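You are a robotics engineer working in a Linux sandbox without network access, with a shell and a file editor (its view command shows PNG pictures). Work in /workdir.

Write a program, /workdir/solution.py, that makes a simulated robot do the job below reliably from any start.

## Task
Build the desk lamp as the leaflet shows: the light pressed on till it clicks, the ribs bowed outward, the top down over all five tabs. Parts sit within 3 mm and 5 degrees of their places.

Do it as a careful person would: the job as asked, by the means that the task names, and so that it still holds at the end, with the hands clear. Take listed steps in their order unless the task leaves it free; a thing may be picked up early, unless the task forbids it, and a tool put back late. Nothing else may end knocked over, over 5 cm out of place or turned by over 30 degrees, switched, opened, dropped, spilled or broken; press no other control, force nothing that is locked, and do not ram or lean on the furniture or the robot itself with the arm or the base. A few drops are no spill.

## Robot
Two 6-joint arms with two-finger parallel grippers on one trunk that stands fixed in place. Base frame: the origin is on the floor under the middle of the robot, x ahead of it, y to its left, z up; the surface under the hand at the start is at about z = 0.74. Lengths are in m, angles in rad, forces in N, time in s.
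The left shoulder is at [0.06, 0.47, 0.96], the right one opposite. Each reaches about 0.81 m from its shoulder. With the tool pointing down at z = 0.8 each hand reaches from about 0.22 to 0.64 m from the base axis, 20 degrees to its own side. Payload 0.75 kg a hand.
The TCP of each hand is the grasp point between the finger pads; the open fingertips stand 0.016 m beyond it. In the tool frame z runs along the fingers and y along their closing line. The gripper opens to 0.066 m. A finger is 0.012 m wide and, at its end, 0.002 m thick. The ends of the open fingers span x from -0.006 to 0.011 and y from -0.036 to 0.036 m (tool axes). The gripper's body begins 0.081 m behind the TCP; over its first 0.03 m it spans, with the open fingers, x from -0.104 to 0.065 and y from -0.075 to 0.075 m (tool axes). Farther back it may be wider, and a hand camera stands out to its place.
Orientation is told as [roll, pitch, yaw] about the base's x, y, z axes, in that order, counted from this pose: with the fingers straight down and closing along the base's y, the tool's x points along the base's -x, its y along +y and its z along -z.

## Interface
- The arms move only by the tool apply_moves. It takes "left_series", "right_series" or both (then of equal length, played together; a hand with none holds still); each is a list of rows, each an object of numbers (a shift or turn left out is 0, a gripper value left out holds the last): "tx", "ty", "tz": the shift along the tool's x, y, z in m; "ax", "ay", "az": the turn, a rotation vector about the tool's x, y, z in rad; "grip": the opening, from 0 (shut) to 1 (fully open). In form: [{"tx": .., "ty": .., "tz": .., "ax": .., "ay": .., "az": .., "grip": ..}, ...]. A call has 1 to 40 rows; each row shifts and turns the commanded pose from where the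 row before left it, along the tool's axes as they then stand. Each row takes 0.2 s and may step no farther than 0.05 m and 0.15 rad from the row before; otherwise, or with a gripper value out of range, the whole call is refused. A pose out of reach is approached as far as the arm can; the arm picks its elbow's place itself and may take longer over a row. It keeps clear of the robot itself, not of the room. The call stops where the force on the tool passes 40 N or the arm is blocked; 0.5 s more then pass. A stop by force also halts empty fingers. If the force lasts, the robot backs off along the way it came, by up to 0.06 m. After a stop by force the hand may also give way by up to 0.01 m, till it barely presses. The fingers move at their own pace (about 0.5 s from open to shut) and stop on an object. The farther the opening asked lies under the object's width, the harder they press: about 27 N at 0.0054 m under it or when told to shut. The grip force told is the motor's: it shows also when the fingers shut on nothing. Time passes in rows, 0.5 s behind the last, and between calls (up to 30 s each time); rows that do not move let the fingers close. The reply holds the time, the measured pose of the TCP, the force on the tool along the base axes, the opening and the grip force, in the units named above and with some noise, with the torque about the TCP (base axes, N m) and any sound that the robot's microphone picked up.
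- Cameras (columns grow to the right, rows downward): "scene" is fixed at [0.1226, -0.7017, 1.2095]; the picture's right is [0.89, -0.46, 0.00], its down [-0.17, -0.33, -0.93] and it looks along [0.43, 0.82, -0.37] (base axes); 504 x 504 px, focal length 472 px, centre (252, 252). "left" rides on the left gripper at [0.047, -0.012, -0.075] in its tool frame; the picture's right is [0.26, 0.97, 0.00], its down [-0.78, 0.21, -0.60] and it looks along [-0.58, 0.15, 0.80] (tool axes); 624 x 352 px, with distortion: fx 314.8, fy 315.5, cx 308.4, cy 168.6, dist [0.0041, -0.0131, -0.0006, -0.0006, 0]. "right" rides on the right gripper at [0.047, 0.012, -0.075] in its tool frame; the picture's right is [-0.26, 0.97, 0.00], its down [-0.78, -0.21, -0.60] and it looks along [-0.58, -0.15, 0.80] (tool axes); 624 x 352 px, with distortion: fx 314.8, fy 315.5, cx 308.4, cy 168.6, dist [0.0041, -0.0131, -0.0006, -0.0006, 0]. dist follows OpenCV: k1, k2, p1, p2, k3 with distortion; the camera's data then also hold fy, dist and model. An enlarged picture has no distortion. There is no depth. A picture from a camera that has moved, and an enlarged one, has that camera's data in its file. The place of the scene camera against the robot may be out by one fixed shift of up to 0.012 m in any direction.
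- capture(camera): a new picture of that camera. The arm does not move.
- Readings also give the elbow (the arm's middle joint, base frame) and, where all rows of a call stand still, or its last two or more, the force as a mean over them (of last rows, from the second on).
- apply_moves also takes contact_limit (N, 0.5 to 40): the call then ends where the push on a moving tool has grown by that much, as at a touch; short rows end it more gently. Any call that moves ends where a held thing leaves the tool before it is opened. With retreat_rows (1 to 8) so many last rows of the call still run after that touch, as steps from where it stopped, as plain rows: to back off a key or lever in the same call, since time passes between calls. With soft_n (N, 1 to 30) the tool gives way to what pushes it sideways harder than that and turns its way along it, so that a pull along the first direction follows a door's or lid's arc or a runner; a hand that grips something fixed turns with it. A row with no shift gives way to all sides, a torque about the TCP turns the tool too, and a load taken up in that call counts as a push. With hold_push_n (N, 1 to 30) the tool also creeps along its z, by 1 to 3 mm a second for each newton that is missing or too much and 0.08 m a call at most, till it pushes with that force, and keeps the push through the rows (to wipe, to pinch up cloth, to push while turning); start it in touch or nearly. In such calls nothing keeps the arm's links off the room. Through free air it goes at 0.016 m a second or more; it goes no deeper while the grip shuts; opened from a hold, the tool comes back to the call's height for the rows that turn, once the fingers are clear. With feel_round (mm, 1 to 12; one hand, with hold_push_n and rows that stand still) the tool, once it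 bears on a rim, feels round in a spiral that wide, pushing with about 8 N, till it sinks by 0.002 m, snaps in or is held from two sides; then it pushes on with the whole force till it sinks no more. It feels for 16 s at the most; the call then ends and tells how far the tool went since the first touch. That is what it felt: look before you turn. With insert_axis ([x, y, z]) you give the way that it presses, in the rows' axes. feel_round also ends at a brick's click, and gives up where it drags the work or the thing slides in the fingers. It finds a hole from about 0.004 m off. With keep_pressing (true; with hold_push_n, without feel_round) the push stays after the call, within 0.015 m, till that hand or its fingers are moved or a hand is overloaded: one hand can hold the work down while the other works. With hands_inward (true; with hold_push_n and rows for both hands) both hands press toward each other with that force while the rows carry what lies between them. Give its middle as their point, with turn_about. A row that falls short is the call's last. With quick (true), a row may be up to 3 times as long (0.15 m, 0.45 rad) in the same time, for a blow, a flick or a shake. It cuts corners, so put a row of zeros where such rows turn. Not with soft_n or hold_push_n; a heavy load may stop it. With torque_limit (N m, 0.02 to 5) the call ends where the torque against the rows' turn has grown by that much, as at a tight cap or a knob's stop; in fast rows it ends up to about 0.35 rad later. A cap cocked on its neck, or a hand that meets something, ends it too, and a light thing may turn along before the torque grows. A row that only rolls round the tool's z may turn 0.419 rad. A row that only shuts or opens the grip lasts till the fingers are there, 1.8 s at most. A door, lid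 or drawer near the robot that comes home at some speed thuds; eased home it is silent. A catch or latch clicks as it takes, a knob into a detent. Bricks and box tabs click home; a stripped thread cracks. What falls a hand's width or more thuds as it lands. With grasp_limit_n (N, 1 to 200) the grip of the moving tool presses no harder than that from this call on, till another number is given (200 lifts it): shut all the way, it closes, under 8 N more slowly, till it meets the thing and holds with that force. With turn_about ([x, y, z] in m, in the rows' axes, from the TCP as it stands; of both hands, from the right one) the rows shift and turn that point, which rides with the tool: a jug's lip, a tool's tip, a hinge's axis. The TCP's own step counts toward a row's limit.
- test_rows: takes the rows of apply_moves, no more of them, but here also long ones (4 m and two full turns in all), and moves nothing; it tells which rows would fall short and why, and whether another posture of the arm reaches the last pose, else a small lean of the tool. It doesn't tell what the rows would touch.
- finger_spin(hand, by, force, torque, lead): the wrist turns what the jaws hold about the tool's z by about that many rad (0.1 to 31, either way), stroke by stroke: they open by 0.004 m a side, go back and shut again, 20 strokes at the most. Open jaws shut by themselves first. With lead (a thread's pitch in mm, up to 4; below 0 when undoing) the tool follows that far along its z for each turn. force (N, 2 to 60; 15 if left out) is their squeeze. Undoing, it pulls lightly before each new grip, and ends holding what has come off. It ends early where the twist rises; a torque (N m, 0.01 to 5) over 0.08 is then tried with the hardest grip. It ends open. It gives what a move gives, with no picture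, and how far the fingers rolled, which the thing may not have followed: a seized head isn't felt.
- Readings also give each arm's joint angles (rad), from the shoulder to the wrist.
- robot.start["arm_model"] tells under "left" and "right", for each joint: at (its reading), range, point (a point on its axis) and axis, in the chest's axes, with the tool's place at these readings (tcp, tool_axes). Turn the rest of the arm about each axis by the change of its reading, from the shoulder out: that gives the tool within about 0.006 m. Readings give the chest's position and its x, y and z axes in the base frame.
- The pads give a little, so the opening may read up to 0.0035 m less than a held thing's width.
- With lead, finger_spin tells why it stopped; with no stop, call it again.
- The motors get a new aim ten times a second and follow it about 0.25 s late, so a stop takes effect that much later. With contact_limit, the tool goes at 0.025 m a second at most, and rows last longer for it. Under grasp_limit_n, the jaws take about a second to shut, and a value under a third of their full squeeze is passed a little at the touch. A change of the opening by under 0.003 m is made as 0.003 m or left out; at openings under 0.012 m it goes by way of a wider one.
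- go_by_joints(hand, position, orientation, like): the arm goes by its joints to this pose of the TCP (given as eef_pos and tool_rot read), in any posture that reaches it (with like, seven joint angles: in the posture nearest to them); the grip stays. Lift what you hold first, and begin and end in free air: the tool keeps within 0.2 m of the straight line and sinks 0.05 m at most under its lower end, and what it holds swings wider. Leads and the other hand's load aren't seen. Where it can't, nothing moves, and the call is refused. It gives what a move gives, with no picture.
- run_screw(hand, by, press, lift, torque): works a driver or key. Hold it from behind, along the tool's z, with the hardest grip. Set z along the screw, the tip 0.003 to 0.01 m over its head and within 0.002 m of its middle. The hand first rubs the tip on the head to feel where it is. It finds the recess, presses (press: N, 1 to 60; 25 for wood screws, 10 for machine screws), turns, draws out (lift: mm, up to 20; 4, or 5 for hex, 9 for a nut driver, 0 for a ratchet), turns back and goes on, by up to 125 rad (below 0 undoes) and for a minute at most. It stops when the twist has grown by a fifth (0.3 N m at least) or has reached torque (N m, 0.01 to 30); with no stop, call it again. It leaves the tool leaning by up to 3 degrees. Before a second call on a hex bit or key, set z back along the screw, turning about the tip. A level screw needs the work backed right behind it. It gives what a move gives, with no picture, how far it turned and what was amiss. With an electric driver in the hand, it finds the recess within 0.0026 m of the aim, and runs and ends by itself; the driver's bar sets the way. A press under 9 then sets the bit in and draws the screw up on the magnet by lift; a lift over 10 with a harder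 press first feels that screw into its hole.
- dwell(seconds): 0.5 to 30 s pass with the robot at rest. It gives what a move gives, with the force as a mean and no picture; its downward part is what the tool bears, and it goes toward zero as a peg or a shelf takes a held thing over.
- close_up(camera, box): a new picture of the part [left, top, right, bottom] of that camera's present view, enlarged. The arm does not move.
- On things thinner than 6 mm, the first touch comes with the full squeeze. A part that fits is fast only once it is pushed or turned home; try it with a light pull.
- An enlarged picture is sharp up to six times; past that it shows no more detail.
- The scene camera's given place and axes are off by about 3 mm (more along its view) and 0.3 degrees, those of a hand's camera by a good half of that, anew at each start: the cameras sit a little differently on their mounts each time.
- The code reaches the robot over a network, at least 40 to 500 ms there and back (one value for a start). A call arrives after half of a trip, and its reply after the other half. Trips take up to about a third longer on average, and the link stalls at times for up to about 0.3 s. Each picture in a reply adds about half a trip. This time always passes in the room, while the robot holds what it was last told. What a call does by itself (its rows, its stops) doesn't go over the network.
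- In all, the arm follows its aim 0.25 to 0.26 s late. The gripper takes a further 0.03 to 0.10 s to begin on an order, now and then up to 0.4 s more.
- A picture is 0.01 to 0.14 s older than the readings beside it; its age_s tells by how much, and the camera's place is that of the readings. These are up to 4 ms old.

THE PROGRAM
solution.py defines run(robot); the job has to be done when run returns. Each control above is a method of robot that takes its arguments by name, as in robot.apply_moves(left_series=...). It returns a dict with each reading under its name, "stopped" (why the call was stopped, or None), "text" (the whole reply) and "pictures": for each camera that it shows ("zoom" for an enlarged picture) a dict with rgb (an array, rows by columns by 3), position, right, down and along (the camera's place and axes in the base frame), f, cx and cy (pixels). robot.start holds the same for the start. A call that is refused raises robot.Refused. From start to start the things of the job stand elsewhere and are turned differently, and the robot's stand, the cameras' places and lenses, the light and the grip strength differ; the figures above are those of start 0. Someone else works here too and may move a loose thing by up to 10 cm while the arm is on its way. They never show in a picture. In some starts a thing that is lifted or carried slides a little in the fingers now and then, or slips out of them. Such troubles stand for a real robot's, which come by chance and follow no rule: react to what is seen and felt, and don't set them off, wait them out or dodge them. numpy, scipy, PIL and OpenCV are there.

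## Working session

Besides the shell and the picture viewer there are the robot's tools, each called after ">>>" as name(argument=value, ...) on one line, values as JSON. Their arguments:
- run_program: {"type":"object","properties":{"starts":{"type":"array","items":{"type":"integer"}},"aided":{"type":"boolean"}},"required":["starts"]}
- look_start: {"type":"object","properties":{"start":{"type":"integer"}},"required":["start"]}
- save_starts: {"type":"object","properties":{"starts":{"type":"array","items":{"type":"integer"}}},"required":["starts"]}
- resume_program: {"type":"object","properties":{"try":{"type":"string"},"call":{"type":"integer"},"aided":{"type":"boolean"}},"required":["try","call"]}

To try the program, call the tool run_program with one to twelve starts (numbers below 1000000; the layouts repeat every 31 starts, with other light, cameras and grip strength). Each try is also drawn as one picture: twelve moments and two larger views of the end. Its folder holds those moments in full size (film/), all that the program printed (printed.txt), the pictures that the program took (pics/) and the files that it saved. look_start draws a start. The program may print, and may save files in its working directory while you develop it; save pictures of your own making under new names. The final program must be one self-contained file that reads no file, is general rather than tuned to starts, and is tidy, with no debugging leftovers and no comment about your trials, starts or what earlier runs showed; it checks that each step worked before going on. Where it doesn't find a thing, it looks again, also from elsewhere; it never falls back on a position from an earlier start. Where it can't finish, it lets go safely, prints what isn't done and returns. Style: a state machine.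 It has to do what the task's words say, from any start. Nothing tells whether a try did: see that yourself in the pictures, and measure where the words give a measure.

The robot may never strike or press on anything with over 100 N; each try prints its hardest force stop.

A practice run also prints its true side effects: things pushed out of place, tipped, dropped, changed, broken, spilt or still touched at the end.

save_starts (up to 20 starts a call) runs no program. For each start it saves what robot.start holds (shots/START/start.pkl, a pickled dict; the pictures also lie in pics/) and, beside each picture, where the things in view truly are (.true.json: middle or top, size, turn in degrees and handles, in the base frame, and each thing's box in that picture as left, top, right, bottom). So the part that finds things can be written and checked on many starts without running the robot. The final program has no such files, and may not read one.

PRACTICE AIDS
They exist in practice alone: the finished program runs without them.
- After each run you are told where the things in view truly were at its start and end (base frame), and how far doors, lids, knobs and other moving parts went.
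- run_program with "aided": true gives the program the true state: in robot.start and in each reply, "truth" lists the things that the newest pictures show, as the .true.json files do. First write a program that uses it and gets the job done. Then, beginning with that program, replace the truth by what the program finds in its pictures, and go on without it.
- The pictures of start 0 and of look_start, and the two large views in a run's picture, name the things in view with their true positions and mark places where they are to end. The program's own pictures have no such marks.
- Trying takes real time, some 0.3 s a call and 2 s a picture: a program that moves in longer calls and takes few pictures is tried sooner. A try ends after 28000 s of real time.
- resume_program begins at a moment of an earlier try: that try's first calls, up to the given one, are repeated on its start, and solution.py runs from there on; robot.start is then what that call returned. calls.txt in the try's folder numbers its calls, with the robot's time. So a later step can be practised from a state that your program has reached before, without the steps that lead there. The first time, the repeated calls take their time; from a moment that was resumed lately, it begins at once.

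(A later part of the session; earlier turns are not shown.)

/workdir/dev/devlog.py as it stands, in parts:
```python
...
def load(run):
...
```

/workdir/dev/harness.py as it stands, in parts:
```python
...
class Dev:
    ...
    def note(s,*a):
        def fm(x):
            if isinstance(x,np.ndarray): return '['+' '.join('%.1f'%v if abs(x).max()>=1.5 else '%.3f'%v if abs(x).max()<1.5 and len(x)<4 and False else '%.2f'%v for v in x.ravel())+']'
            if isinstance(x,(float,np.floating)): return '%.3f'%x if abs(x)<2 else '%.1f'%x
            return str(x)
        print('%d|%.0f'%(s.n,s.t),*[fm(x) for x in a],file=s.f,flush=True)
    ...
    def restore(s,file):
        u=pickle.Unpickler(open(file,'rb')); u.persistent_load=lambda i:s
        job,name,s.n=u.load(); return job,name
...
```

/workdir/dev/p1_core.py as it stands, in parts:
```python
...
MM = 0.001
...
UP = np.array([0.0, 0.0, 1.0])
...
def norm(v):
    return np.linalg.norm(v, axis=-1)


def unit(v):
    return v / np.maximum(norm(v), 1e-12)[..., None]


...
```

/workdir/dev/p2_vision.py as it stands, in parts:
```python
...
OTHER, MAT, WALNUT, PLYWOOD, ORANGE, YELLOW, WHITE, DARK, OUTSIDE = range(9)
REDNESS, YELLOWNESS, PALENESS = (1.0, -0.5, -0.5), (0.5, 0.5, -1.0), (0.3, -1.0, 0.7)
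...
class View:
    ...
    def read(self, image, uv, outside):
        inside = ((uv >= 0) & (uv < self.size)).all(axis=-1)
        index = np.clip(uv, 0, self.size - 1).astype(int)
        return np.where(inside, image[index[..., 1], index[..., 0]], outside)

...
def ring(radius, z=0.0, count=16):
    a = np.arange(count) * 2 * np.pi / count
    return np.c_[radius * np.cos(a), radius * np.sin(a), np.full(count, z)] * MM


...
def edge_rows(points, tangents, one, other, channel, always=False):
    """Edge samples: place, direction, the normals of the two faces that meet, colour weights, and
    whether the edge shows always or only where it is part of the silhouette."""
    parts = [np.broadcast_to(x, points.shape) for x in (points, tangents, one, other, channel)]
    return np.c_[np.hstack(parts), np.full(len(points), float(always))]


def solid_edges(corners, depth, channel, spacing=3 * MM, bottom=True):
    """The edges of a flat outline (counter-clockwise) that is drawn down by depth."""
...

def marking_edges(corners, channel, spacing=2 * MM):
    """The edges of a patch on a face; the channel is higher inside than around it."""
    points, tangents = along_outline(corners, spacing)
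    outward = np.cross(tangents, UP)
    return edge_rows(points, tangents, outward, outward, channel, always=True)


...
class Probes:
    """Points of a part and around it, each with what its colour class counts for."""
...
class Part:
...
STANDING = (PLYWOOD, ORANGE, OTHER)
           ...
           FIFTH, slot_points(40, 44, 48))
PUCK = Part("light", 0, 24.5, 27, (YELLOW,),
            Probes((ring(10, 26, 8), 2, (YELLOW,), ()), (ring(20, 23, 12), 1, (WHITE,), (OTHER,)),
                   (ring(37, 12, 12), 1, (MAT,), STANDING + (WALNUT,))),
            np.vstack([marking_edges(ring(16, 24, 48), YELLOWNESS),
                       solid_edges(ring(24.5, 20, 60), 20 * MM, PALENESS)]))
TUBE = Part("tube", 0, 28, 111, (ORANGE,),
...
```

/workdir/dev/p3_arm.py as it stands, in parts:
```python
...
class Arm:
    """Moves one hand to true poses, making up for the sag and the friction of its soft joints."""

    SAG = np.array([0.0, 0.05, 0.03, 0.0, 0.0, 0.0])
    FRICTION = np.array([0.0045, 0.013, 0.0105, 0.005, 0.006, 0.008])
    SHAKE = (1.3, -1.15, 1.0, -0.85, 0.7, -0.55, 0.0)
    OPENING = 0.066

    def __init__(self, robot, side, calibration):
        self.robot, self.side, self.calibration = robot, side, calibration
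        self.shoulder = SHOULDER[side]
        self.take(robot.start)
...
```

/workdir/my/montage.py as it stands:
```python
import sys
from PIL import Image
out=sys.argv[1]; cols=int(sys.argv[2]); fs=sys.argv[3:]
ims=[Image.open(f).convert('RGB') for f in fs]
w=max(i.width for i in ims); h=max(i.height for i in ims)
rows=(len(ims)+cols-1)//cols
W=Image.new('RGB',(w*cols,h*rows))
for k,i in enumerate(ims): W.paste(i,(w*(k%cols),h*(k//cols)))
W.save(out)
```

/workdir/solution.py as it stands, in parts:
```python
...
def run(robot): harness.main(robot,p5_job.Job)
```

```bash
cd /workdir && cat dev/p4_plan.py dev/p5_job.py dev/harness.py solution.py; cat dev/cfg.json
```

```text
from p3_arm import *  # DBG


# ---------------------------------------------------------------- room and reach

TIP = np.array([3.0, 0.0, 16.0]) * MM      # the middle between the fingertips, in the tool's frame
PINCH = {"base": (16 * MM, 0.5 * MM), "top": (34 * MM, 4 * MM),      # width and height at which a part is taken
         "light": (49 * MM, 6 * MM), "tube": (56 * MM, 88 * MM)}
RIB_GRASP = pose(np.diag([1.0, -1.0, -1.0]), np.array([6.0, 0.0, 74.0]) * MM)
LEAFLET_FOOT, LEAFLET_SLOPE, LEAFLET_TOP = 0.61, 0.3, 1.01


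def hand_points(opening):
    """Points on the outside of the gripper, in the tool's frame."""
    half = opening / MM / 2
    fingers = [(3 - s / 22 + i * (5 + s / 3), j * (half + out), 16 - s) for s in (0, 22, 44, 66)
               for i in (-1, 1) for j in (-1, 1) for out in (0.07 * s, 2 + 0.37 * s)]
    rail = [(x, y, z) for x, z in ((-16, -75), (22, -75), (-36, -95), (30, -95)) for y in range(-76, 77, 38)]
    camera = [(x, y, z) for x, z in ((45, -73), (65, -80)) for y in (-30, 0, 30)]
    bracket = [(x, y, z) for x, z in ((-40, -85), (-70, -108), (-102, -95), (-118, -118)) for y in (-22, 22)]
    return np.vstack([np.array(fingers + rail + camera + bracket) * MM, ring(48, -150, 8), ring(48, -200, 8)])


def posts(part, T):
    """The room that a part takes, as upright cylinders: x, y, radius and the height of the top."""
    if part.name == "block":
        centres = carry(T, [(0, y, 0) for y in np.linspace(-0.09, 0.09, 7)])
        return np.array([(x, y, 0.039, TABLE + part.height) for x, y, _ in centres])
    return np.array([(T[0, 3], T[1, 3], part.radius, T[2, 3] - part.level + TABLE + part.height)])


def swept(part, A, B):
    return np.vstack([posts(part, T) for T in [A] + between(A, B)])


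def gap(one, other):
    if not len(one) or not len(other):
        return 1.0
    return (norm(one[:, None, :2] - other[None, :, :2]) - one[:, None, 2] - other[None, :, 2]).min()


def clearance(T, opening, obstacles, wall):
    """How far the gripper at T stays from the obstacles, the table and the leaflet behind them."""
    points = carry(T, hand_points(opening))
    aside = norm(points[:, None, :2] - obstacles[None, :, :2]) - obstacles[:, 2]
    above = points[:, None, 2] - obstacles[:, 3]
    apart = np.hypot(np.maximum(aside, 0), np.maximum(above, 0)) + np.minimum(np.maximum(aside, above), 0)
    before = np.maximum(wall + LEAFLET_SLOPE * (points[:, 2] - TABLE) - points[:, 0], points[:, 2] - LEAFLET_TOP)
    return min(apart.min(initial=1.0), before.min() + 0.01, points[32:, 2].min() - TABLE)


def backed(T, by):
    return T @ pose(None, (0, 0, -by))


def raised(side, T, z):
    """T at that height or above, drawn toward the shoulder as far as the arm needs."""
    T = shifted(T, UP * max(0.0, z - T[2, 3]))
    wrist = T[:3, 3] - T[:3, 2] * HAND - SHOULDER[side]
    excess = norm(wrist[:2]) - np.sqrt((WRIST_REACH - MM) ** 2 - wrist[2] ** 2)
    return shifted(T, -max(0.0, excess) * unit(wrist * (1, 1, 0)))


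def pinch(side, part, T, turn, lean):
    """The tool pose that takes a round part, turned from the arm's own direction and leaning outward."""
    R = tool_axes(bearing(side, T[:3, 3]) + turn, lean)
    return pose(R, T[:3, 3] + UP * (PINCH[part.name][1] + 5 * MM * np.sin(lean)) - R @ TIP)


def opening_for(part):
    return min(Arm.OPENING, PINCH[part.name][0] + 0.024)


def pinch_serves(side, part, places, turn, lean, obstacles, least):
    """Whether this grasp can take the part at its first place and bring it to the others."""
    first = pinch(side, part, places[0], turn, lean)
    grasps = [T @ inverse(places[0]) @ first for T in places]
    way = [backed(first, 0.08)] + between(backed(first, 0.08), first) + between(first, grasps[-1])
    if not reaches(side, *way) or not all(reaches(side, shifted(T, 0.05 * UP)) for T in grasps):
        return False
    wall = max(LEAFLET_FOOT, places[0][0, 3] + part.radius)
    return all(clearance(backed(T, by), opening_for(part), obstacles, wall) > least
               for T in grasps for by in (0, 0.04, 0.08))


def choose_pinch(side, part, places, obstacles, leans=(0.0, 0.3, 0.5, 0.65, 0.8)):
    """The most upright grasp, as turn and lean, that serves at all these places of the part."""
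    for least in (0.012, 0.004):
        for lean in leans:
            for turn in (0, 0.3, -0.3, 0.45, -0.45, 0.6, -0.6, 0.9, -0.9, 1.3, -1.3, 1.7, -1.7):
                if pinch_serves(side, part, places, turn, lean, obstacles, least):
                    return turn, lean
    return None


def free_places(part, T, keep_out, later):
    """Places for a loose part, the nearest first, where the left hand can take it straight from above."""
    places = grid_poses(np.arange(0.28, 0.56, 0.025), np.arange(-0.05, 0.62, 0.025), part.level)
    for place in places[np.argsort(norm(places[:, :3, 3] - T[:3, 3]))]:
        if (0.29 < norm(place[:2, 3] - SHOULDER["left"][:2]) < 0.545 and place[0, 3] - part.radius > 0.25
                and gap(posts(part, place), keep_out) > 0.025 and choose_pinch("left", part, [place], later, (0.0,))):
            yield place


def plan_shift(part, T, obstacles, keep_out, later):
    """Which arm brings a loose part to which free place, with which grasp; None if neither can."""
    for side in ("left", "right"):
        if choose_pinch(side, part, [T], obstacles):
            for place, _ in zip(free_places(part, T, keep_out, later), range(40)):
                place = place @ flat_pose(0, 0, 0, yaw_of(T) + bearing(side, place[:3, 3]) - bearing(side, T[:3, 3]))
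                grasp = choose_pinch(side, part, [T, place], obstacles)
                if grasp:
                    return side, place, grasp
    return None


def block_grasp(T):
    """The right hand takes the block across its width at its right end, leaning away from the ribs."""
    along = T[:3, 1] * np.sign(T[1, 1])
    R = tool_axes(np.arctan2(along[1], along[0]), 0.8)
    return pose(R, T[:3, 3] - 0.097 * along - 0.010 * UP - R @ TIP)


def block_posture(A, B):
    """Whether the right wrist is flipped to slide the block from A to B; None if the arm cannot do it."""
    first, last = block_grasp(A), block_grasp(B)
    way = [backed(first, 0.09)] + between(backed(first, 0.09), first) + between(first, last) + between(last, backed(last, 0.09))
    return next((flip for flip in (False, True) if reaches("right", *way, flip=flip)), None)


def slot_pose(base, k):
    """Where the k-th rib stands in the base."""
    return base @ flat_pose(0, 0, 0, k * FIFTH) @ flat_pose(SLOT_RADIUS, 0, 0)


def slots_in_reach(base, spare=0.0):
    grasps = [slot_pose(base, k) @ RIB_GRASP for k in range(5)]
    return all(reaches("left", shifted(T, by * UP) @ flat_pose(0, 0, 0, roll), spare=spare)
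               for T in grasps for by in (0, 0.16) for roll in (-0.06, 0.06))


def ribs_in_reach(block, seats, spare=0.0):
    return all(reaches("left", shifted(block @ RIB_SEATS[k] @ RIB_GRASP, 0.05 * UP), spare=spare) for k in seats)


def block_goal(block, seats, obstacles):
    """The nearest place for the block from which the left hand can take every rib."""
    part, yaw = block_with(()), yaw_of(block)
    places = grid_poses(np.arange(0.29, 0.46, 0.02), np.arange(-0.02, 0.2, 0.02), part.level, yaw + np.arange(-2, 3) * 0.2)
    costs = norm(places[:, :3, 3] - block[:3, 3]) + 0.15 * norm(places[:, :3, 0] - block[:3, 0])
    for T in places[np.argsort(costs)]:
        if (ribs_in_reach(T, seats, 0.018) and posts(part, T)[:, 0].min() > 0.275
                and gap(swept(part, block, T), obstacles) > 0.012 and block_posture(block, T) is not None):
            return T
    return None


def base_goal(base, lane, block, loose):
    """Where to build: within easy reach of the left arm, clear of the block's lane, and with as
    little as may be in the way. The base is turned so that no slot needs the wrist's blind angle."""
    best, least = None, np.inf
    for T in grid_poses(np.arange(0.30, 0.53, 0.02), np.arange(0.14, 0.5, 0.02), BASE.level):
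        distance = norm(T[:2, 3] - SHOULDER["left"][:2])
        if not 0.36 < distance < 0.465 or gap(posts(BASE, T), lane) < 0.025:
            continue
        off = wrap(yaw_of(base) - bearing("left", T[:3, 3]), FIFTH)
        T = T @ flat_pose(0, 0, 0, yaw_of(base) - off + np.copysign(max(abs(off), 0.4), off))
        way = swept(BASE, base, T)
        if gap(way, block) < min(0.015, gap(posts(BASE, base), block) - MM):
            continue
        cost = norm(T[:3, 3] - base[:3, 3]) + 2 * abs(distance - 0.42) + 0.3 * sum(gap(way, x) < 0.015 for x in loose)
        if cost < least:
            best, least = T, cost
    return best
from p4_plan import *  # DBG


# ---------------------------------------------------------------- the job

ON_TABLE = np.array([10 * MM, 10 * MM, 1.5 * MM, 0.005, 0.005, 0.1])     # how far a fit may stray from its guess
ANYHOW = np.array([0.03, 0.03, 0.03, 0.1, 0.1, 0.1])
CRUISE = 0.985
PARK = {"left": pose(tool_axes(0.0), (0.33, 0.52, 1.03)), "right": pose(tool_axes(0.0), (0.31, -0.45, 1.03))}
SURVEY = (("right", 0.29, -0.33, 0.0), ("right", 0.28, -0.18, 0.0), ("left", 0.28, 0.12, -0.35),
          ("left", 0.26, 0.15, 0.05), ("left", 0.27, 0.35, 0.0), ("left", 0.30, 0.55, 0.0))
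LEAST_MATCH = {"base": 0.55, "top": 0.62, "light": 0.6, "tube": 0.35, "block": 0.42}


class Job:
    """The state machine. Each state looks at how things stand, does one step and names the next."""

    def __init__(self, robot):
        self.robot = robot
        self.calibration = Calibration({side: inverse(read_pose(robot.start, side))
                                        @ camera_pose(robot.start["pictures"][side]) for side in SHOULDER})
        self.arms = {side: Arm(robot, side, self.calibration) for side in SHOULDER}
        self.left, self.right = self.arms["left"], self.arms["right"]
        self.seats = list(range(5))       # the block's seats that still hold a rib
        self.slots = []                   # the base's slots that hold one
        self.parts = {"base": BASE, "light": PUCK, "tube": TUBE, "top": TOP, "block": block_with(self.seats)}
        self.at = {}                      # where the parts are that stand on the table by themselves
        self.fitted = []
        self.block_home = self.block_goal = self.site = None

    def run(self, state):
        while state is not None:
            self.robot.checkpoint(self, state.__name__)  # DBG
            if state.__name__ == self.robot.cfg.get("stop"): return  # DBG
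            state = state()

    # ------------------------------------------------------------ what stands where

    def obstacles(self, *but):
        rows = [posts(self.parts[name], T) for name, T in self.at.items() if name not in but]
        if "tube" in self.fitted and "base" not in but:
            rows.append([(*self.at["base"][:2, 3], 0.078 if self.slots else 0.03, BASE.level + RIB_TOP)])
        return np.vstack(rows + [np.zeros((0, 4))])

    def bodies(self, *but):
        """Convex bodies of the things that may hide an edge."""
        upright = [(self.parts[name], T) for name, T in self.at.items() if name in ("light", "tube") and name not in but]
        upright += [(self.parts[name], self.at["base"]) for name in self.fitted if name in ("light", "tube")]
        bodies = [carry(T, np.vstack([ring(part.radius / MM, z, 24) for z in (0, part.height / MM)])) for part, T in upright]
        ribs = [slot_pose(self.at["base"], k) for k in self.slots]
        if "block" in self.at and "block" not in but:
            ribs += [self.at["block"] @ RIB_SEATS[k] for k in self.seats]
        return bodies + [carry(T, RIB_CORNERS) for T in ribs]

    # ------------------------------------------------------------ getting about

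    def travel(self, arm, T, flip=False):
        """Brings the empty hand to T, over everything on the table."""
        if arm.target[2, 3] < CRUISE - 0.02:
            arm.move(raised(arm.side, arm.target, CRUISE))
        over = raised(arm.side, T, CRUISE)
        q = backward(arm.shoulder, over)
        arm.swing(self.calibration.joints(arm.side, over, flipped(q) if flip else q))
        if T[2, 3] < CRUISE:
            arm.move(T)

    def park(self, arm):
        if norm(arm.target[:3, 3] - PARK[arm.side][:3, 3]) > 0.03:
            self.travel(arm, PARK[arm.side])

    def bring(self, arm, T, hang, *but):
        """Carries a part that reaches hang below the tool to T, just over what stands on the way."""
        start = arm.target
        way = np.array([(*x[:2, 3], 0.1, 0) for x in [start] + between(start, T)])
        tops = [post[3] for post in self.obstacles(*but) if gap(way, post[None]) < 0.02]
        level = max(tops + [TABLE]) + hang + 0.02
        stops = [raised(arm.side, start, level), raised(arm.side, T, level), T]
        arm.anchor()
        arm.move(*(B for A, B in zip([start] + stops, stops) if norm(difference(A, B)) > 1e-4))

    def viewpoint(self, side, point, turn, lean, distance):
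        """A tool pose from which the camera sees the point between the fingers; None if there is none."""
        mount = self.calibration.mounts[side]
        for more in np.arange(0, 0.9, 0.1):
            R = tool_axes(bearing(side, point) + turn, lean + more)
            T = pose(R, point - R @ (distance * mount[:3, :3] @ unit(np.array([0, -0.15, 1])) + mount[:3, 3]))
            if reaches(side, T) and T[2, 3] > 0.935 and T[0, 3] > 0.2 and T[0, 3] < 0.6:
                return T
        return None

    # ------------------------------------------------------------ looking

    def sight_base(self, arm, slack):
        """Measures the base from where the arm is and lets the calibration learn from it."""
        near = self.at["base"]
        view = arm.look(near[:3, 3], BASE.radius + 0.01 + slack)
        T, match = spot(view, BASE, near[:2, 3], (slack + 0.01, slack + 0.01))
        if match < 0.4:
            return False
        T, share, count = fit(view, BASE.edges, T, ANYHOW, 6 * MM, self.bodies())
        self.robot.note("  sight", arm.side, match, share, count, "d", (T[:3, 3] - near[:3, 3]) / MM, "tilt", tilt_of(T) / DEG)  # DBG
        if share < 0.6 or count < 130:
            return False
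        self.at["base"] = self.calibration.learn(arm.side, view.q, inverse(view.pose) @ T)
        return True

    def calibrate(self, arm, stations, least):
        """Looks at the base from these stations (turn, lean, distance)."""
        seen = 0
        for turn, lean, distance in stations:
            T = self.viewpoint(arm.side, self.at["base"][:3, 3], turn, lean, distance)
            if T is not None:
                self.travel(arm, T)
                known = sum(side == arm.side for side, *_ in self.calibration.sightings)
                seen += self.sight_base(arm, 0.02 if known > 1 else 0.06)
        self.robot.note("  calibrated", arm.side, seen, self.calibration.values[arm.side] * 1000, "worst", abs(self.calibration.misses).max(axis=0) * 1000)  # DBG
        if seen < least:
< truncated 83 characters >)

    def candidates(self, views, name):
        """The best match for a part in these views, apart from where other parts stand."""
        part, best = self.parts[name], (LEAST_MATCH[name], None)
        for view in views:
            view.pose = self.calibration.camera(view.side, view.q)
            T, match = spot(view, part)
            if match > best[0] and gap(posts(part, T), self.obstacles(name)) > -0.02:
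                best = match, T
        self.robot.note("  spotted", name, best[0], None if best[1] is None else best[1][:3, 3] / MM)  # DBG
        return best[1]

    def measure(self, arm, name, slack=0.0):
        """Measures a part on the table from where the arm is; slack is how far off it may be."""
        part, T = self.parts[name], self.at[name]
        middle = T[:3, 3] + UP * (TABLE + part.height / 2 - part.level)
        view = arm.look(middle, np.hypot(part.radius, part.height / 3) + 0.006 + slack)
        match = 1.0
        if slack:
            T, match = spot(view, part, T[:2, 3], (slack, slack))
            if match < LEAST_MATCH[name]:
                raise Trouble(f"the {name} is not where it was")
        T, share, count = fit(view, part.edges, T, ON_TABLE, 5 * MM, self.bodies(name))
        self.robot.note("  measure", name, match, share, count, "d", (T[:3, 3] - self.at[name][:3, 3]) / MM, "tilt", tilt_of(T) / DEG)  # DBG
        if share < 0.35 or count < 30:
            raise Trouble(f"the {name} is not where it was")
        yaw = yaw_of(self.at[name])
        self.at[name] = flat_pose(*T[:3, 3], yaw + (wrap(yaw_of(T) - yaw, part.period) if part.period else 0))
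        return self.at[name]

    # ------------------------------------------------------------ taking and leaving round parts

    def take(self, arm, name, turn, lean):
        """Grips a round part; returns its pose in the tool's frame."""
        part = self.parts[name]
        self.park(self.right if arm is self.left else self.left)
        self.travel(arm, backed(pinch(arm.side, part, self.at[name], turn, lean), 0.1) @ pose(None, (0.02, 0, 0)))
        grasp = pinch(arm.side, part, self.measure(arm, name, 0.025), turn, lean)
        near = backed(grasp, TABLE + part.height - part.level - PINCH[name][1] + 0.012)
        arm.move(near, opening=opening_for(part))
        arm.settle(near, 1.5 * MM, 2)
        grasp = pinch(arm.side, part, self.measure(arm, name), turn, lean)
        arm.move(grasp, speed=0.06)
        self.robot.note("  at grasp", difference(grasp, arm.tool)[:3] / MM, difference(grasp, arm.tool)[3:] / DEG)  # DBG
        width = arm.grip(0.0, 12 if name == "tube" else 200)
        self.robot.note("  gripped", name, width / MM, arm.reply[arm.side + "_gripper_force"])  # DBG
        if abs(width + MM - PINCH[name][0]) > 4 * MM:
            raise Trouble(f"the fingers missed the {name}")
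        T = self.measure(arm, name)
        self.robot.note("  in hand", name, (inverse(arm.tool) @ T)[:3, 3] / MM)  # DBG
        return inverse(arm.tool) @ T

    def leave(self, arm, opening, back):
        arm.grip(opening)
        arm.move(backed(arm.target, back), speed=0.1)
        arm.anchor()
        arm.grip(Arm.OPENING)

    def shift(self, name, keep_out, later):
        """Moves a loose part to a free place where the left hand can take it from above."""
        part = self.parts[name]
        plan = plan_shift(part, self.at[name], self.obstacles(name), np.vstack([self.obstacles(name), keep_out]), later)
        if plan is None:
            raise Trouble(f"there is no way to move the {name}")
        side, place, (turn, lean) = plan
        self.robot.note("  shift", name, side, place[:3, 3] / MM, turn, lean)  # DBG
        arm = self.arms[side]
        held = self.take(arm, name, turn, lean)
        goal = place @ inverse(held)
        self.bring(arm, shifted(goal, 0.008 * UP), goal[2, 3] - TABLE, name)
        arm.move(shifted(goal, -0.002 * UP), speed=0.03)
        self.robot.note("  put", name, difference(goal, arm.tool)[:3] / MM, arm.width / MM)  # DBG
        self.at[name] = place
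        self.leave(arm, opening_for(part), 0.08)

    # ------------------------------------------------------------ states

    def survey(self):
        views = []
        for side, x, y, yaw in SURVEY:
            self.park(self.right if side == "left" else self.left)
            self.travel(self.arms[side], pose(tool_axes(yaw, -0.25), (x, y, 1.08)))
            views.append(self.arms[side].look())
        self.at["base"] = self.candidates([view for view in views if view.side == "left"], "base")
        self.calibrate(self.left, ((0, -0.3, 0.3), (0.8, -0.1, 0.3), (-0.8, -0.1, 0.3), (0, 0.3, 0.38)), 2)
        self.park(self.left)
        self.calibrate(self.right, ((0, -0.1, 0.33), (0.6, 0.3, 0.36), (-0.6, 0.2, 0.33), (0, 0.5, 0.5)), 1)
        for name in ("block", "light", "tube", "top"):
            self.at[name] = self.candidates(views, name)
        return self.make_room

    def make_room(self):
        block = self.parts["block"]
        self.block_goal = block_goal(self.at["block"], self.seats, np.zeros((0, 4)))
        self.lane = swept(block, self.at["block"], self.block_goal)
        loose = ("tube", "light", "top")
        self.site = base_goal(self.at["base"], self.lane, posts(block, self.at["block"]),
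                              [posts(self.parts[name], self.at[name]) for name in loose])
        way = swept(BASE, self.at["base"], self.site)
        lamp = np.array([(*self.site[:2, 3], 0.078, BASE.level + RIB_TOP)])
        for name in loose:
            if gap(way, posts(self.parts[name], self.at[name])) < 0.015:
                self.shift(name, np.vstack([way, self.lane]) if name == "top" else way,
                           np.vstack([self.obstacles(name, "base"), lamp if name == "top" else posts(BASE, self.site)]))
        return self.slide_base

    def slide_base(self):
        arm, start = self.left, self.at["base"]
        turn, lean = choose_pinch("left", BASE, [start] + between(start, self.site, 0.05), self.obstacles("base"))
        held = self.take(arm, "base", turn, lean)
        goal = self.site @ inverse(held)
        arm.move(shifted(goal, -0.003 * UP), speed=0.06)
        self.robot.note("  slid", difference(goal, arm.tool)[:3] / MM, difference(goal, arm.tool)[3:] / DEG, arm.width / MM)  # DBG
        self.at["base"] = flat_pose(*(arm.tool @ held)[:2, 3], BASE.level, yaw_of(self.site))
        self.calibration.base_moved()
        arm.goal = arm.q
        arm.send([arm.aim(arm.q)] * 2)
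        self.leave(arm, opening_for(BASE), 0.08)
        self.calibrate(arm, ((0, -0.3, 0.28), (1.3, -0.2, 0.28), (2.5, -0.2, 0.28), (-1.3, -0.2, 0.28), (-2.5, -0.2, 0.28)), 3)
        self.robot.note("  base", difference(self.site, self.at["base"])[:3] / MM, wrap(yaw_of(self.at["base"]) - yaw_of(self.site), FIFTH) / DEG, slots_in_reach(self.at["base"]))  # DBG
        return self.fit_light

    def take_upright(self, name):
        part = self.parts[name]
        if not choose_pinch("left", part, [self.at[name]], self.obstacles(name), (0.0,)):
            self.shift(name, np.zeros((0, 4)), self.obstacles(name))
        turn, lean = choose_pinch("left", part, [self.at[name]], self.obstacles(name), (0.0,))
        held = self.take(self.left, name, turn, lean)
        del self.at[name]
        return held

    def fit_light(self):
        arm = self.left
        held = self.take_upright("light")
        R = tool_axes(bearing("left", self.at["base"][:3, 3]))
        seat = pose(R, self.at["base"][:3, 3] - R @ held[:3, 3])
        self.bring(arm, shifted(seat, 0.03 * UP), seat[2, 3] - BASE.level)
        view = arm.look()
        arm.move(shifted(seat, 0.011 * UP), speed=0.05)
        arm.settle(shifted(seat, 0.011 * UP))
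        view = arm.look()
        arm.play([{}] * 5, hold_push_n=22, feel_round=4)
        self.robot.note("  pressed", difference(seat, arm.tool)[:3] / MM, difference(seat, arm.tool)[3:] / DEG, arm.width / MM)  # DBG
        view = arm.look()
        self.leave(arm, opening_for(PUCK), 0.08)
        self.fitted.append("light")
        arm.look()
        self.robot.note("  truth", self.robot.true("puck light"), self.robot.true("lamp base"))  # DBG
        return self.fit_tube

    def fit_tube(self):
        arm = self.left
        held = self.take_upright("tube")
        R = tool_axes(bearing("left", self.at["base"][:3, 3]))
        seat = pose(R, self.at["base"][:3, 3] - R @ held[:3, 3])
        self.bring(arm, shifted(seat, 0.045 * UP), seat[2, 3] - BASE.level + 0.02)
        view = arm.look()
        arm.move(shifted(seat, 0.028 * UP), speed=0.05)
        arm.settle(shifted(seat, 0.028 * UP))
        arm.glide(shifted(seat, -0.004 * UP), speed=0.03)
        self.robot.note("  lowered", difference(seat, arm.tool)[:3] / MM, difference(seat, arm.tool)[3:] / DEG, arm.width / MM)  # DBG
        arm.play([{}] * 5, hold_push_n=8, feel_round=3)
        self.robot.note("  pressed", difference(seat, arm.tool)[:3] / MM, difference(seat, arm.tool)[3:] / DEG, arm.width / MM)  # DBG
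        view = arm.look()
        self.leave(arm, opening_for(TUBE), 0.08)
        self.fitted.append("tube")
        arm.look()
        self.robot.note("  truth", self.robot.true("shade tube"), self.robot.true("lamp base"))  # DBG
        return self.bring_block

    def slide_block(self, goal, flip):
        arm = self.right
        self.park(self.left)
        self.travel(arm, backed(block_grasp(self.at["block"]), 0.09), flip)
        for back in (0.09, 0.035):
            near = backed(block_grasp(self.at["block"]), back)
            arm.move(near, speed=0.08)
            arm.settle(near, 1.0 * MM, 2)
            self.measure(arm, "block")
        grasp = block_grasp(self.at["block"])
        arm.move(grasp, speed=0.05)
        self.robot.note("  at grasp", difference(grasp, arm.tool)[:3] / MM, difference(grasp, arm.tool)[3:] / DEG)  # DBG
        width = arm.grip(0.0, 200)
        self.robot.note("  gripped block", width / MM)  # DBG
        arm.look()
        if abs(width - 0.059) > 4 * MM:
            raise Trouble("the fingers missed the block")
        held = inverse(arm.tool) @ self.at["block"]
        arm.move(goal @ inverse(held), speed=0.07)
        T = arm.tool @ held
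        self.robot.note("  slid block", difference(goal, T)[:3] / MM, difference(goal, T)[3:] / DEG, arm.width / MM)  # DBG
        self.at["block"] = flat_pose(*T[:2, 3], goal[2, 3], yaw_of(T))
        arm.look()
        self.leave(arm, Arm.OPENING, 0.09)
        self.measure(arm, "block")
        self.park(arm)

    def bring_block(self):
        lamp = self.obstacles("top", "block")
        if gap(self.lane, posts(TOP, self.at["top"])) < 0.015 or not choose_pinch("left", TOP, [self.at["top"]], lamp, (0.0,)):
            self.shift("top", self.lane, lamp)
        self.park(self.left)
        self.travel(self.right, self.viewpoint("right", self.at["block"][:3, 3] + 0.03 * UP, 0, -0.2, 0.36))
        self.block_home = self.measure(self.right, "block", 0.03)
        goal = block_goal(self.at["block"], self.seats, self.obstacles("block"))
        self.slide_block(goal, block_posture(self.at["block"], goal))
        return self.fit_rib

    def fit_rib(self):
        return None
"""Development-only wrapper: notes, overlays, logs and checkpoints."""
import pickle, io, os, time, traceback, numpy as np, cv2
class Dev:
    def __init__(s,robot):
        s._r=robot; s.start=robot.start; s.Refused=robot.Refused; s.log=[]; s.n=0; s.view=None; s.views=[]; s.t=robot.start.get('time_s',0)
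        s.f=open('notes.txt','w'); os.makedirs('ov',exist_ok=True); s.truth=robot.start.get('truth'); s.t0=time.time(); s.tag=''
    def note(s,*a):
        def fm(x):
            if isinstance(x,np.ndarray): return '['+' '.join('%.1f'%v if abs(x).max()>=1.5 else '%.3f'%v if abs(x).max()<1.5 and len(x)<4 and False else '%.2f'%v for v in x.ravel())+']'
            if isinstance(x,(float,np.floating)): return '%.3f'%x if abs(x)<2 else '%.1f'%x
            return str(x)
        print('%d|%.0f'%(s.n,s.t),*[fm(x) for x in a],file=s.f,flush=True)
    def flush(s):
        if s.view is not None:
            import dbg
            im=dbg.overlay(s.view); cv2.imwrite('ov/%04d.jpg'%s.view.n,im[...,::-1],[1,92]); s.view=None
    def keep(s,view,data):
        s.flush(); view.n=s.n; s.view=view
        np.save('ov/%04d.npy'%s.n,data['rgb'])
        s.views.append(dict({k:v for k,v in data.items() if k!='rgb'},n=s.n,pose=view.pose,q=view.q,side=view.side,truth=s.truth,tag=s.tag,mat=(data['rgb'][0,0]+4.0)/view.colour[0,0]-4))
    def true(s,name):
        return [t for t in (s.truth or []) if t['name']==name]
    def __getattr__(s,name):
        if name.startswith('__'): raise AttributeError(name)
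        f=getattr(s._r,name)
        def call(**k):
            s.n+=1
            try: r=f(**k)
            except s.Refused as e: s.note('REFUSED',name,e); raise
            s.t=r.get('time_s',s.t)
            if r.get('truth') is not None and r.get('pictures'): s.truth=r['truth']
            s.log.append((s.n,name,k,{a:b for a,b in r.items() if a!='pictures'},s.tag))
            extra=[l for l in r.get('text','').split('\n') if l and not l.startswith(('left_','right_','time_s','chest','left joints','right joints'))] if name not in('capture','close_up') else []
            if extra or r.get('stopped'): s.note('  >>',r.get('stopped'),'|',' / '.join(extra)[:400])
            return r
        return call
    def checkpoint(s,job,name):
        s.tag=name; s.note('==',name,'real %.0f'%(time.time()-s.t0))
        p=pickle.Pickler(open('ck_%04d_%s.pkl'%(s.n,name),'wb')); p.persistent_id=lambda o:'robot' if o is s else None
        p.dump((job,name,s.n))
    def restore(s,file):
        u=pickle.Unpickler(open(file,'rb')); u.persistent_load=lambda i:s
        job,name,s.n=u.load(); return job,name
    def save(s):
        s.flush(); pickle.dump((s.log,s.views),open('log.pkl','wb'))
def main(robot,Job):
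    import json
    cfg=json.load(open('/workdir/dev/cfg.json')); dev=Dev(robot); dev.cfg=cfg
    try:
        if 'arm_model' not in robot.start:
            start=os.path.basename(os.getcwd()).split('start')[1].split('_')[0]
            job,name=dev.restore(cfg['resume'][start])
            job.run(getattr(job,cfg.get('state') or name))
        else:
            job=Job(dev); job.run(job.survey)
    except SystemExit: pass
    except Exception as e: traceback.print_exc(file=dev.f); print("CRASH",repr(e))
    finally: dev.save()
def views(run):
    from p2_vision import View
    log,vs=pickle.load(open(f'/workdir/runs/{run}/log.pkl','rb')); return log,{v['n']:dict(v,run=run) for v in vs}
def view(d):
    from p2_vision import View
    v=View(dict(d,rgb=np.load(f"/workdir/runs/{d['run']}/ov/{d['n']:04d}.npy")),d['pose'],d['mat']); v.q=d['q']; v.side=d['side']; return v
import sys; sys.path.insert(0,'/workdir/dev')
import harness, p5_job
def run(robot): harness.main(robot,p5_job.Job)
{}
```

```bash
cd /workdir/dev && python3 - <<'E'
s=open('p2_vision.py').read()
s=s.replace('''def marking_edges(''','''def turned_edges(profile, channel, count=48):
    """The rims of a round solid whose profile is given as radius and height, from the bottom up."""
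    outward = unit(ring(1, 0, count))
    slopes = unit(np.diff(np.array(profile, float), axis=0))
    faces = [-UP] + [outward * up - UP * out for out, up in slopes] + [UP]
    return np.vstack([edge_rows(ring(radius, z, count), np.cross(UP, outward), below, above, channel)
                      for (radius, z), below, above in zip(profile, faces, faces[1:])])


def marking_edges(''')
s=s.replace('''PUCK = Part("light", 0, 24.5, 27, (YELLOW,),
            Probes((ring(10, 26, 8), 2, (YELLOW,), ()), (ring(20, 23, 12), 1, (WHITE,), (OTHER,)),
                   (ring(37, 12, 12), 1, (MAT,), STANDING + (WALNUT,))),
            np.vstack([marking_edges(ring(16, 24, 48), YELLOWNESS),
                       solid_edges(ring(24.5, 20, 60), 20 * MM, PALENESS)]))''','''PUCK = Part("light", 0, 24.6, 27, (YELLOW,),
            Probes((ring(10, 25, 8), 2, (YELLOW,), ()), (ring(20.5, 22, 12), 1, (WHITE,), (OTHER,)),
                   (ring(37, 12, 12), 1, (MAT,), STANDING + (WALNUT,))),
            np.vstack([marking_edges(ring(16.1, 22.2, 48), YELLOWNESS),
                       turned_edges(((24.6, 0), (24.6, 18.5), (20.7, 22.2)), PALENESS)]))''')
open('p2_vision.py','w').write(s)
s=open('p3_arm.py').read()
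s=s.replace("SAG = np.array([0.0, 0.05, 0.03, 0.0, 0.0, 0.0])","SAG = np.array([0.0, 0.05, 0.03, 0.0, 0.0, 0.0])")
open('p3_arm.py','w').write(s)
E
ls /workdir/runs | tail -8; ls /workdir/runs/012_start0 | head -30; cat /workdir/runs/012_start0/notes.txt | tail -50; cat dbg.py
```

```text
010_start5
010_start6
010_start8
011_start0
012_start0
012_start19
012_start30
012_start5
calls.txt
ck_0000_survey.pkl
ck_0042_make_room.pkl
ck_0042_slide_base.pkl
ck_0077_fit_light.pkl
film
film.png
log.pkl
notes.txt
ov
pics
printed.txt
solution.py
55|90   >> None | left joints allow a turn about the tool's z of: [2.443, -3.665]
56|92   >> None | left joints allow a turn about the tool's z of: [2.443, -3.665]
57|93   >> None | left joints allow a turn about the tool's z of: [2.443, -3.665]
58|95   >> None | left joints allow a turn about the tool's z of: [2.443, -3.665]
60|98   >> None | left joints allow a turn about the tool's z of: [2.967, -2.967]
61|98   sight left 1.000 0.942 245 d [1.8 -5.0 0.5] tilt 0.210
62|101   >> None | left joints allow a turn about the tool's z of: [2.967, -2.967]
64|104   >> None | left joints allow a turn about the tool's z of: [4.189, -1.745]
65|104   sight left 1.000 0.929 224 d [-0.48 -0.16 0.33] tilt 0.072
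66|107   >> None | left joints allow a turn about the tool's z of: [4.189, -1.745]
68|110   >> None | left joints allow a turn about the tool's z of: [5.411, -0.524]
69|110   sight left 1.000 0.984 239 d [0.39 0.14 0.44] tilt 0.159
70|113   >> None | left joints allow a turn about the tool's z of: [5.411, -0.524]
72|119   >> None | left joints allow a turn about the tool's z of: [1.745, -4.189]
73|119   sight left 1.000 0.963 232 d [0.07 0.19 0.50] tilt 0.215
74|121   >> None | left joints allow a turn about the tool's z of: [1.745, -4.189]
76|125   >> None | left joints allow a turn about the tool's z of: [0.524, -5.585]
77|125   sight left 1.000 0.955 235 d [0.04 0.09 0.38] tilt 0.056
77|125   calibrated left 5 [-7.1 2.8 3.8 3.0 -49.1 -20.3 -6.3 -2.4 -4.4 0.2 0.6 1.3 -1.5 0.8 0.3] worst [0.6 0.4 0.4 5.0 4.1 2.7]
77|125   base [-9.9 -19.3 0.0] 4.9 True
77|125 == fit_light real 187
77|125   shift light left [480.0 125.0 740.0] 0 0.500
78|128   >> None | left joints allow a turn about the tool's z of: [0.524, -5.585]
80|133   >> None | left joints allow a turn about the tool's z of: [2.967, -2.967]
81|133   measure light 1.000 0.500 60 d [-5.0 0.7 -1.2] tilt 0.321
82|135   >> None | left joints allow a turn about the tool's z of: [2.967, -2.967]
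83|137   >> None | left joints allow a turn about the tool's z of: [2.967, -2.967]
83|137    settle left [-2.2 1.2 -1.2] [-0.13 -0.18 -0.06] trim [-1.3 3.5 1.2 -2.0 -1.9 3.4]
84|140   >> None | left joints allow a turn about the tool's z of: [2.967, -2.967]
84|140    settle left [2.0 0.3 0.4] [0.02 0.22 0.04] trim [-2.0 3.9 -2.5 -0.5 -1.6 0.9]
85|140   measure light 1.000 0.233 28 d [0.96 -0.14 -0.70] tilt 0.059
Traceback (most recent call last):
  File "/workdir/dev/harness.py", line 55, in main
    job=Job(dev); job.run(job.survey)
                  ~~~~~~~^^^^^^^^^^^^
  File "/workdir/dev/p5_job.py", line 35, in run
    state = state()
  File "/workdir/dev/p5_job.py", line 252, in fit_light
    held = self.take_upright("light")
  File "/workdir/dev/p5_job.py", line 244, in take_upright
    self.shift(name, np.zeros((0, 4)), self.obstacles(name))
    ~~~~~~~~~~^^^^^^^^^^^^^^^^^^^^^^^^^^^^^^^^^^^^^^^^^^^^^^
  File "/workdir/dev/p5_job.py", line 186, in shift
    held = self.take(arm, name, turn, lean)
  File "/workdir/dev/p5_job.py", line 160, in take
    grasp = pinch(arm.side, part, self.measure(arm, name), turn, lean)
                                  ~~~~~~~~~~~~^^^^^^^^^^^
  File "/workdir/dev/p5_job.py", line 144, in measure
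    raise Trouble(f"the {name} is not where it was")
p1_core.Trouble: the light is not where it was
from p2_vision import *
PAL=np.array([(128,0,128),(0,160,0),(140,70,30),(230,200,120),(255,120,0),(255,255,0),(255,255,255),(0,0,0),(0,0,255)],np.uint8)
def label_img(v):
    o=PAL[v.labels].copy(); o[v.hidden]=(o[v.hidden]//2+(0,0,70)); return o
def overlay(v,k=1,crop=None):
    im=np.clip(v.colour*[165,180,150],0,255).astype(np.uint8)
    im=cv2.resize(im,None,fx=k,fy=k,interpolation=cv2.INTER_CUBIC)
    noise=max(0.7,v.focal[0]/900)
    for places,miss,uv,*_ in getattr(v,'debug',[]):
        for p,m in zip(uv,miss):
            cv2.circle(im,(int(p[0]*k),int(p[1]*k)),0 if k<2 else 1,(0,0,255) if abs(m)<1.5*noise else (255,0,0),-1)
    return im
def mark(im,v,P,col=(255,0,255),k=1):
    for p in v.project(np.atleast_2d(P)): cv2.circle(im,(int(p[0]*k),int(p[1]*k)),1,col,-1)
def sheet(ims,cols,out='/workdir/my/m1.png'):
    h=max(i.shape[0] for i in ims); w=max(i.shape[1] for i in ims); rows=-(-len(ims)//cols)
    W=np.zeros((rows*h,cols*w,3),np.uint8)
    for k,i in enumerate(ims): W[k//cols*h:k//cols*h+i.shape[0],k%cols*w:k%cols*w+i.shape[1]]=i
    cv2.imwrite(out,W[...,::-1])
def text(im,s,y=15): cv2.putText(im,s,(4,y),0,0.5,(255,255,255),3); cv2.putText(im,s,(4,y),0,0.5,(200,0,0),1)
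NAMES={'base':'lamp base','top':'lamp top','light':'puck light','tube':'shade tube','block':'slotted block'}
```

```bash
cd /workdir/dev && sed -i "s/'left joints','right joints'))\]/'left joints','right joints','The left joints','The right joints')) and 'joints allow a turn' not in l]/" harness.py && grep -n "joints allow" harness.py | cut -c1-80; grep "joints allow" /workdir/runs/012_start0/notes.txt | head -2; python3 - <<'E'
import pickle
log,_=pickle.load(open('/workdir/runs/012_start0/log.pkl','rb'))
print(log[-2][3]['text'])
E
ls /workdir/runs/012_start{5,19}/ck*; cat > /workdir/dev/cfg.py <<'E'
#!/usr/bin/env python3
"""cfg.py key=value ... ; resume=run:state picks the last checkpoint of that state"""
import sys,json,glob
c={'resume':{}}
for a in sys.argv[1:]:
    k,v=a.split('=',1)
    if k=='resume':
        for item in v.split(','):
            run,state,*i=item.split(':'); f=sorted(glob.glob(f'/workdir/runs/{run}/ck_*_{state}.pkl'))[int(i[0]) if i else -1]
            c['resume'][run.split('start')[1].split('_')[0]]=f; print(run,'call',int(f.split('ck_')[1][:4]))
    else:
        try: c[k]=json.loads(v)
        except: c[k]=v
json.dump(c,open('/workdir/dev/cfg.json','w'))
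E
chmod +x cfg.py; ./cfg.py resume=012_start0:fit_light,012_start5:fit_light,012_start19:fit_light; tail -3 /workdir/runs/012_start0/calls.txt
```

```text
33:            extra=[l for l in r.get('text','').split('\n') if l and not l.sta
16|20   >> None | left joints allow a turn about the tool's z of: [2.967, -2.967]
19|24   >> None | left joints allow a turn about the tool's z of: [3.84, -2.094]
time_s: 139.5
left_eef_pos: [0.5535, 0.189, 0.7869]
left_tool_rot: [0.007, -0.45, -0.538]
left_wrist_force: [-0.9, 0.3, -0.2]
left_moment: [-0.02, -0.04, -0.01]
left_grip_width: 0.0653
left_gripper_force: 0.0
left_joint angles: [0.517, 0.716, 0.0, 1.503, 0.005, 0.475, -0.024]
left_elbow: [0.2701, 0.351, 1.147]
right_eef_pos: [0.3127, -0.4483, 1.0312]
right_tool_rot: [-0.01, 0.0, 0.025]
right_wrist_force: [-0.6, -0.4, 0.6]
right_moment: [0.0, -0.04, -0.02]
right_grip_width: 0.066
right_gripper_force: 0.1
right_joint angles: [0.094, -0.34, 0.0, 2.018, -0.01, 1.468, 0.072]
right_elbow: [0.0161, -0.4741, 1.2629]
left joints allow a turn about the tool's z of: [2.967, -2.967]
chest position: [-0.0, 0.0, 0.9599]
chest axes: [[1.0, 0.0, 0.0], [0.0, 1.0, 0.0], [0.0, 0.0, 1.0]]
/workdir/runs/012_start19/ck_0000_survey.pkl
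/workdir/runs/012_start19/ck_0032_make_room.pkl
/workdir/runs/012_start19/ck_0047_slide_base.pkl
/workdir/runs/012_start19/ck_0083_fit_light.pkl
/workdir/runs/012_start5/ck_0000_survey.pkl
/workdir/runs/012_start5/ck_0041_make_room.pkl
/workdir/runs/012_start5/ck_0041_slide_base.pkl
/workdir/runs/012_start5/ck_0076_fit_light.pkl
012_start0 call 77
012_start5 call 76
012_start19 call 83
83 137.4 s apply_moves
84 139.5 s apply_moves
85 139.7 s close_up
```

>>> resume_program(try="012_start0", call=77, aided=true)

```text
start 0: the program ran to its end; ended at 125 s after 0 calls; force stops 0; side effects: none; picture: runs/013_start0/film.png
truly, at the start (base frame, m): lamp base middle [0.426, 0.095, 0.756], turned -87.0 degrees; shade tube middle [0.576, 0.069, 0.795], turned -148.0 degrees; plywood rib middle [0.513, -0.091, 0.816], turned 161.0 degrees; plywood rib middle [0.499, -0.135, 0.816], turned 161.0 degrees; plywood rib middle [0.484, -0.179, 0.816], turned 161.0 degrees; plywood rib middle [0.469, -0.222, 0.816], turned 161.0 degrees; plywood rib middle [0.455, -0.266, 0.816], turned 161.0 degrees; lamp top middle [0.641, 0.318, 0.753], turned 76.0 degrees; puck light middle [0.574, 0.173, 0.753], turned 45.0 degrees; slotted block middle [0.491, -0.181, 0.75], turned -109.0 degrees
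truly, at the end (base frame, m): lamp base middle [0.432, 0.261, 0.756], turned -98.0 degrees; shade tube middle [0.576, 0.069, 0.795], turned -148.0 degrees; plywood rib middle [0.513, -0.091, 0.816], turned 161.0 degrees; plywood rib middle [0.499, -0.135, 0.816], turned 161.0 degrees; plywood rib middle [0.484, -0.179, 0.816], turned 161.0 degrees; plywood rib middle [0.469, -0.222, 0.816], turned 161.0 degrees; plywood rib middle [0.455, -0.266, 0.816], turned 161.0 degrees; lamp top middle [0.641, 0.318, 0.753], turned 76.0 degrees; puck light middle [0.574, 0.173, 0.753], turned 45.0 degrees; slotted block middle [0.491, -0.181, 0.75], turned -109.0 degrees
CRASH KeyError('left')
```

```bash
cd /workdir; cat runs/013_start0/notes.txt; ls runs/013_start0; cat runs/013_start0/printed.txt
```

```text
Traceback (most recent call last):
  File "/workdir/dev/harness.py", line 55, in main
    job=Job(dev); job.run(job.survey)
  File "/workdir/dev/p5_job.py", line 21, in __init__
    @ camera_pose(robot.start["pictures"][side]) for side in SHOULDER})
                  ~~~~~~~~~~~~~~~~~~~~~~~^^^^^^
KeyError: 'left'
calls.txt
film
film.png
log.pkl
notes.txt
ov
pics
printed.txt
solution.py
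CRASH KeyError('left')
```

```bash
cd /workdir/dev && python3 - <<'E'
s=open('harness.py').read()
s=s.replace("""        if 'arm_model' not in robot.start:
            start=os.path.basename(os.getcwd()).split('start')[1].split('_')[0]
            job,name=dev.restore(cfg['resume'][start])
""","""        if robot.start['time_s']>1:
            best=None
            for f in cfg['resume'].values():
                job,name=dev.restore(f)
                d=sum(np.linalg.norm(np.subtract(a.reply[k+'_eef_pos'],robot.start[k+'_eef_pos'])) for k,a in job.arms.items())
                if best is None or d<best[0]: best=d,f
            job,name=dev.restore(best[1]); dev.note('resumed',best,os.getcwd())
""")
open('harness.py','w').write(s)
E
```

```text
(no output)
```

>>> resume_program(try="012_start0", call=77, aided=true)

```text
start 0: the program ran to its end; ended at 138 s after 7 calls; force stops 0; side effects: none; picture: runs/014_start0/film.png
truly, at the start (base frame, m): lamp base middle [0.426, 0.095, 0.756], turned -87.0 degrees; shade tube middle [0.576, 0.069, 0.795], turned -148.0 degrees; plywood rib middle [0.513, -0.091, 0.816], turned 161.0 degrees; plywood rib middle [0.499, -0.135, 0.816], turned 161.0 degrees; plywood rib middle [0.484, -0.179, 0.816], turned 161.0 degrees; plywood rib middle [0.469, -0.222, 0.816], turned 161.0 degrees; plywood rib middle [0.455, -0.266, 0.816], turned 161.0 degrees; lamp top middle [0.641, 0.318, 0.753], turned 76.0 degrees; puck light middle [0.574, 0.173, 0.753], turned 45.0 degrees; slotted block middle [0.491, -0.181, 0.75], turned -109.0 degrees
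truly, at the end (base frame, m): lamp base middle [0.432, 0.261, 0.756], turned -98.0 degrees; shade tube middle [0.576, 0.069, 0.795], turned -148.0 degrees; plywood rib middle [0.513, -0.091, 0.816], turned 161.0 degrees; plywood rib middle [0.499, -0.135, 0.816], turned 161.0 degrees; plywood rib middle [0.484, -0.179, 0.816], turned 161.0 degrees; plywood rib middle [0.469, -0.222, 0.816], turned 161.0 degrees; plywood rib middle [0.455, -0.266, 0.816], turned 161.0 degrees; lamp top middle [0.641, 0.318, 0.753], turned 76.0 degrees; puck light middle [0.574, 0.173, 0.753], turned 45.0 degrees; slotted block middle [0.491, -0.181, 0.75], turned -109.0 degrees; leaflet middle [0.88, -0.029, 0.873], turned -87.0 degrees
CRASH Trouble('the light is not where it was')
```

```bash
cd /workdir; cat runs/014_start0/notes.txt | cut -c1-330
```

```text
77|125 resumed (np.float64(0.005410127789705856), '/workdir/runs/012_start0/ck_0077_fit_light.pkl') /workdir/runs/014_start0
77|125 == fit_light real 0
77|125   shift light left [480.0 125.0 740.0] 0 0.500
81|133   measure light 1.000 0.375 45 d [-3.6 0.1 -1.3] tilt 0.027
83|137    settle left [-0.97 0.77 -0.64] [-0.05 0.05 0.11] trim [-1.0 2.7 0.8 0.0 -3.7 -0.5]
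84|137   measure light 1.000 0.308 36 d [-0.25 0.34 -0.93] tilt 0.096
Traceback (most recent call last):
  File "/workdir/dev/harness.py", line 57, in main
    job.run(getattr(job,cfg.get('state') or name))
    ~~~~~~~^^^^^^^^^^^^^^^^^^^^^^^^^^^^^^^^^^^^^^^
  File "/workdir/dev/p5_job.py", line 35, in run
    state = state()
  File "/workdir/dev/p5_job.py", line 252, in fit_light
    held = self.take_upright("light")
  File "/workdir/dev/p5_job.py", line 244, in take_upright
    self.shift(name, np.zeros((0, 4)), self.obstacles(name))
    ~~~~~~~~~~^^^^^^^^^^^^^^^^^^^^^^^^^^^^^^^^^^^^^^^^^^^^^^
  File "/workdir/dev/p5_job.py", line 186, in shift
    held = self.take(arm, name, turn, lean)
  File "/workdir/dev/p5_job.py", line 160, in take
    grasp = pinch(arm.side, part, self.measure(arm, name), turn, lean)
                                  ~~~~~~~~~~~~^^^^^^^^^^^
  File "/workdir/dev/p5_job.py", line 144, in measure
    raise Trouble(f"the {name} is not where it was")
p1_core.Trouble: the light is not where it was
```

```bash
cd /workdir; python3 my/montage.py my/m1.png 2 runs/014_start0/ov/*.jpg
```

```text
(no output)
```

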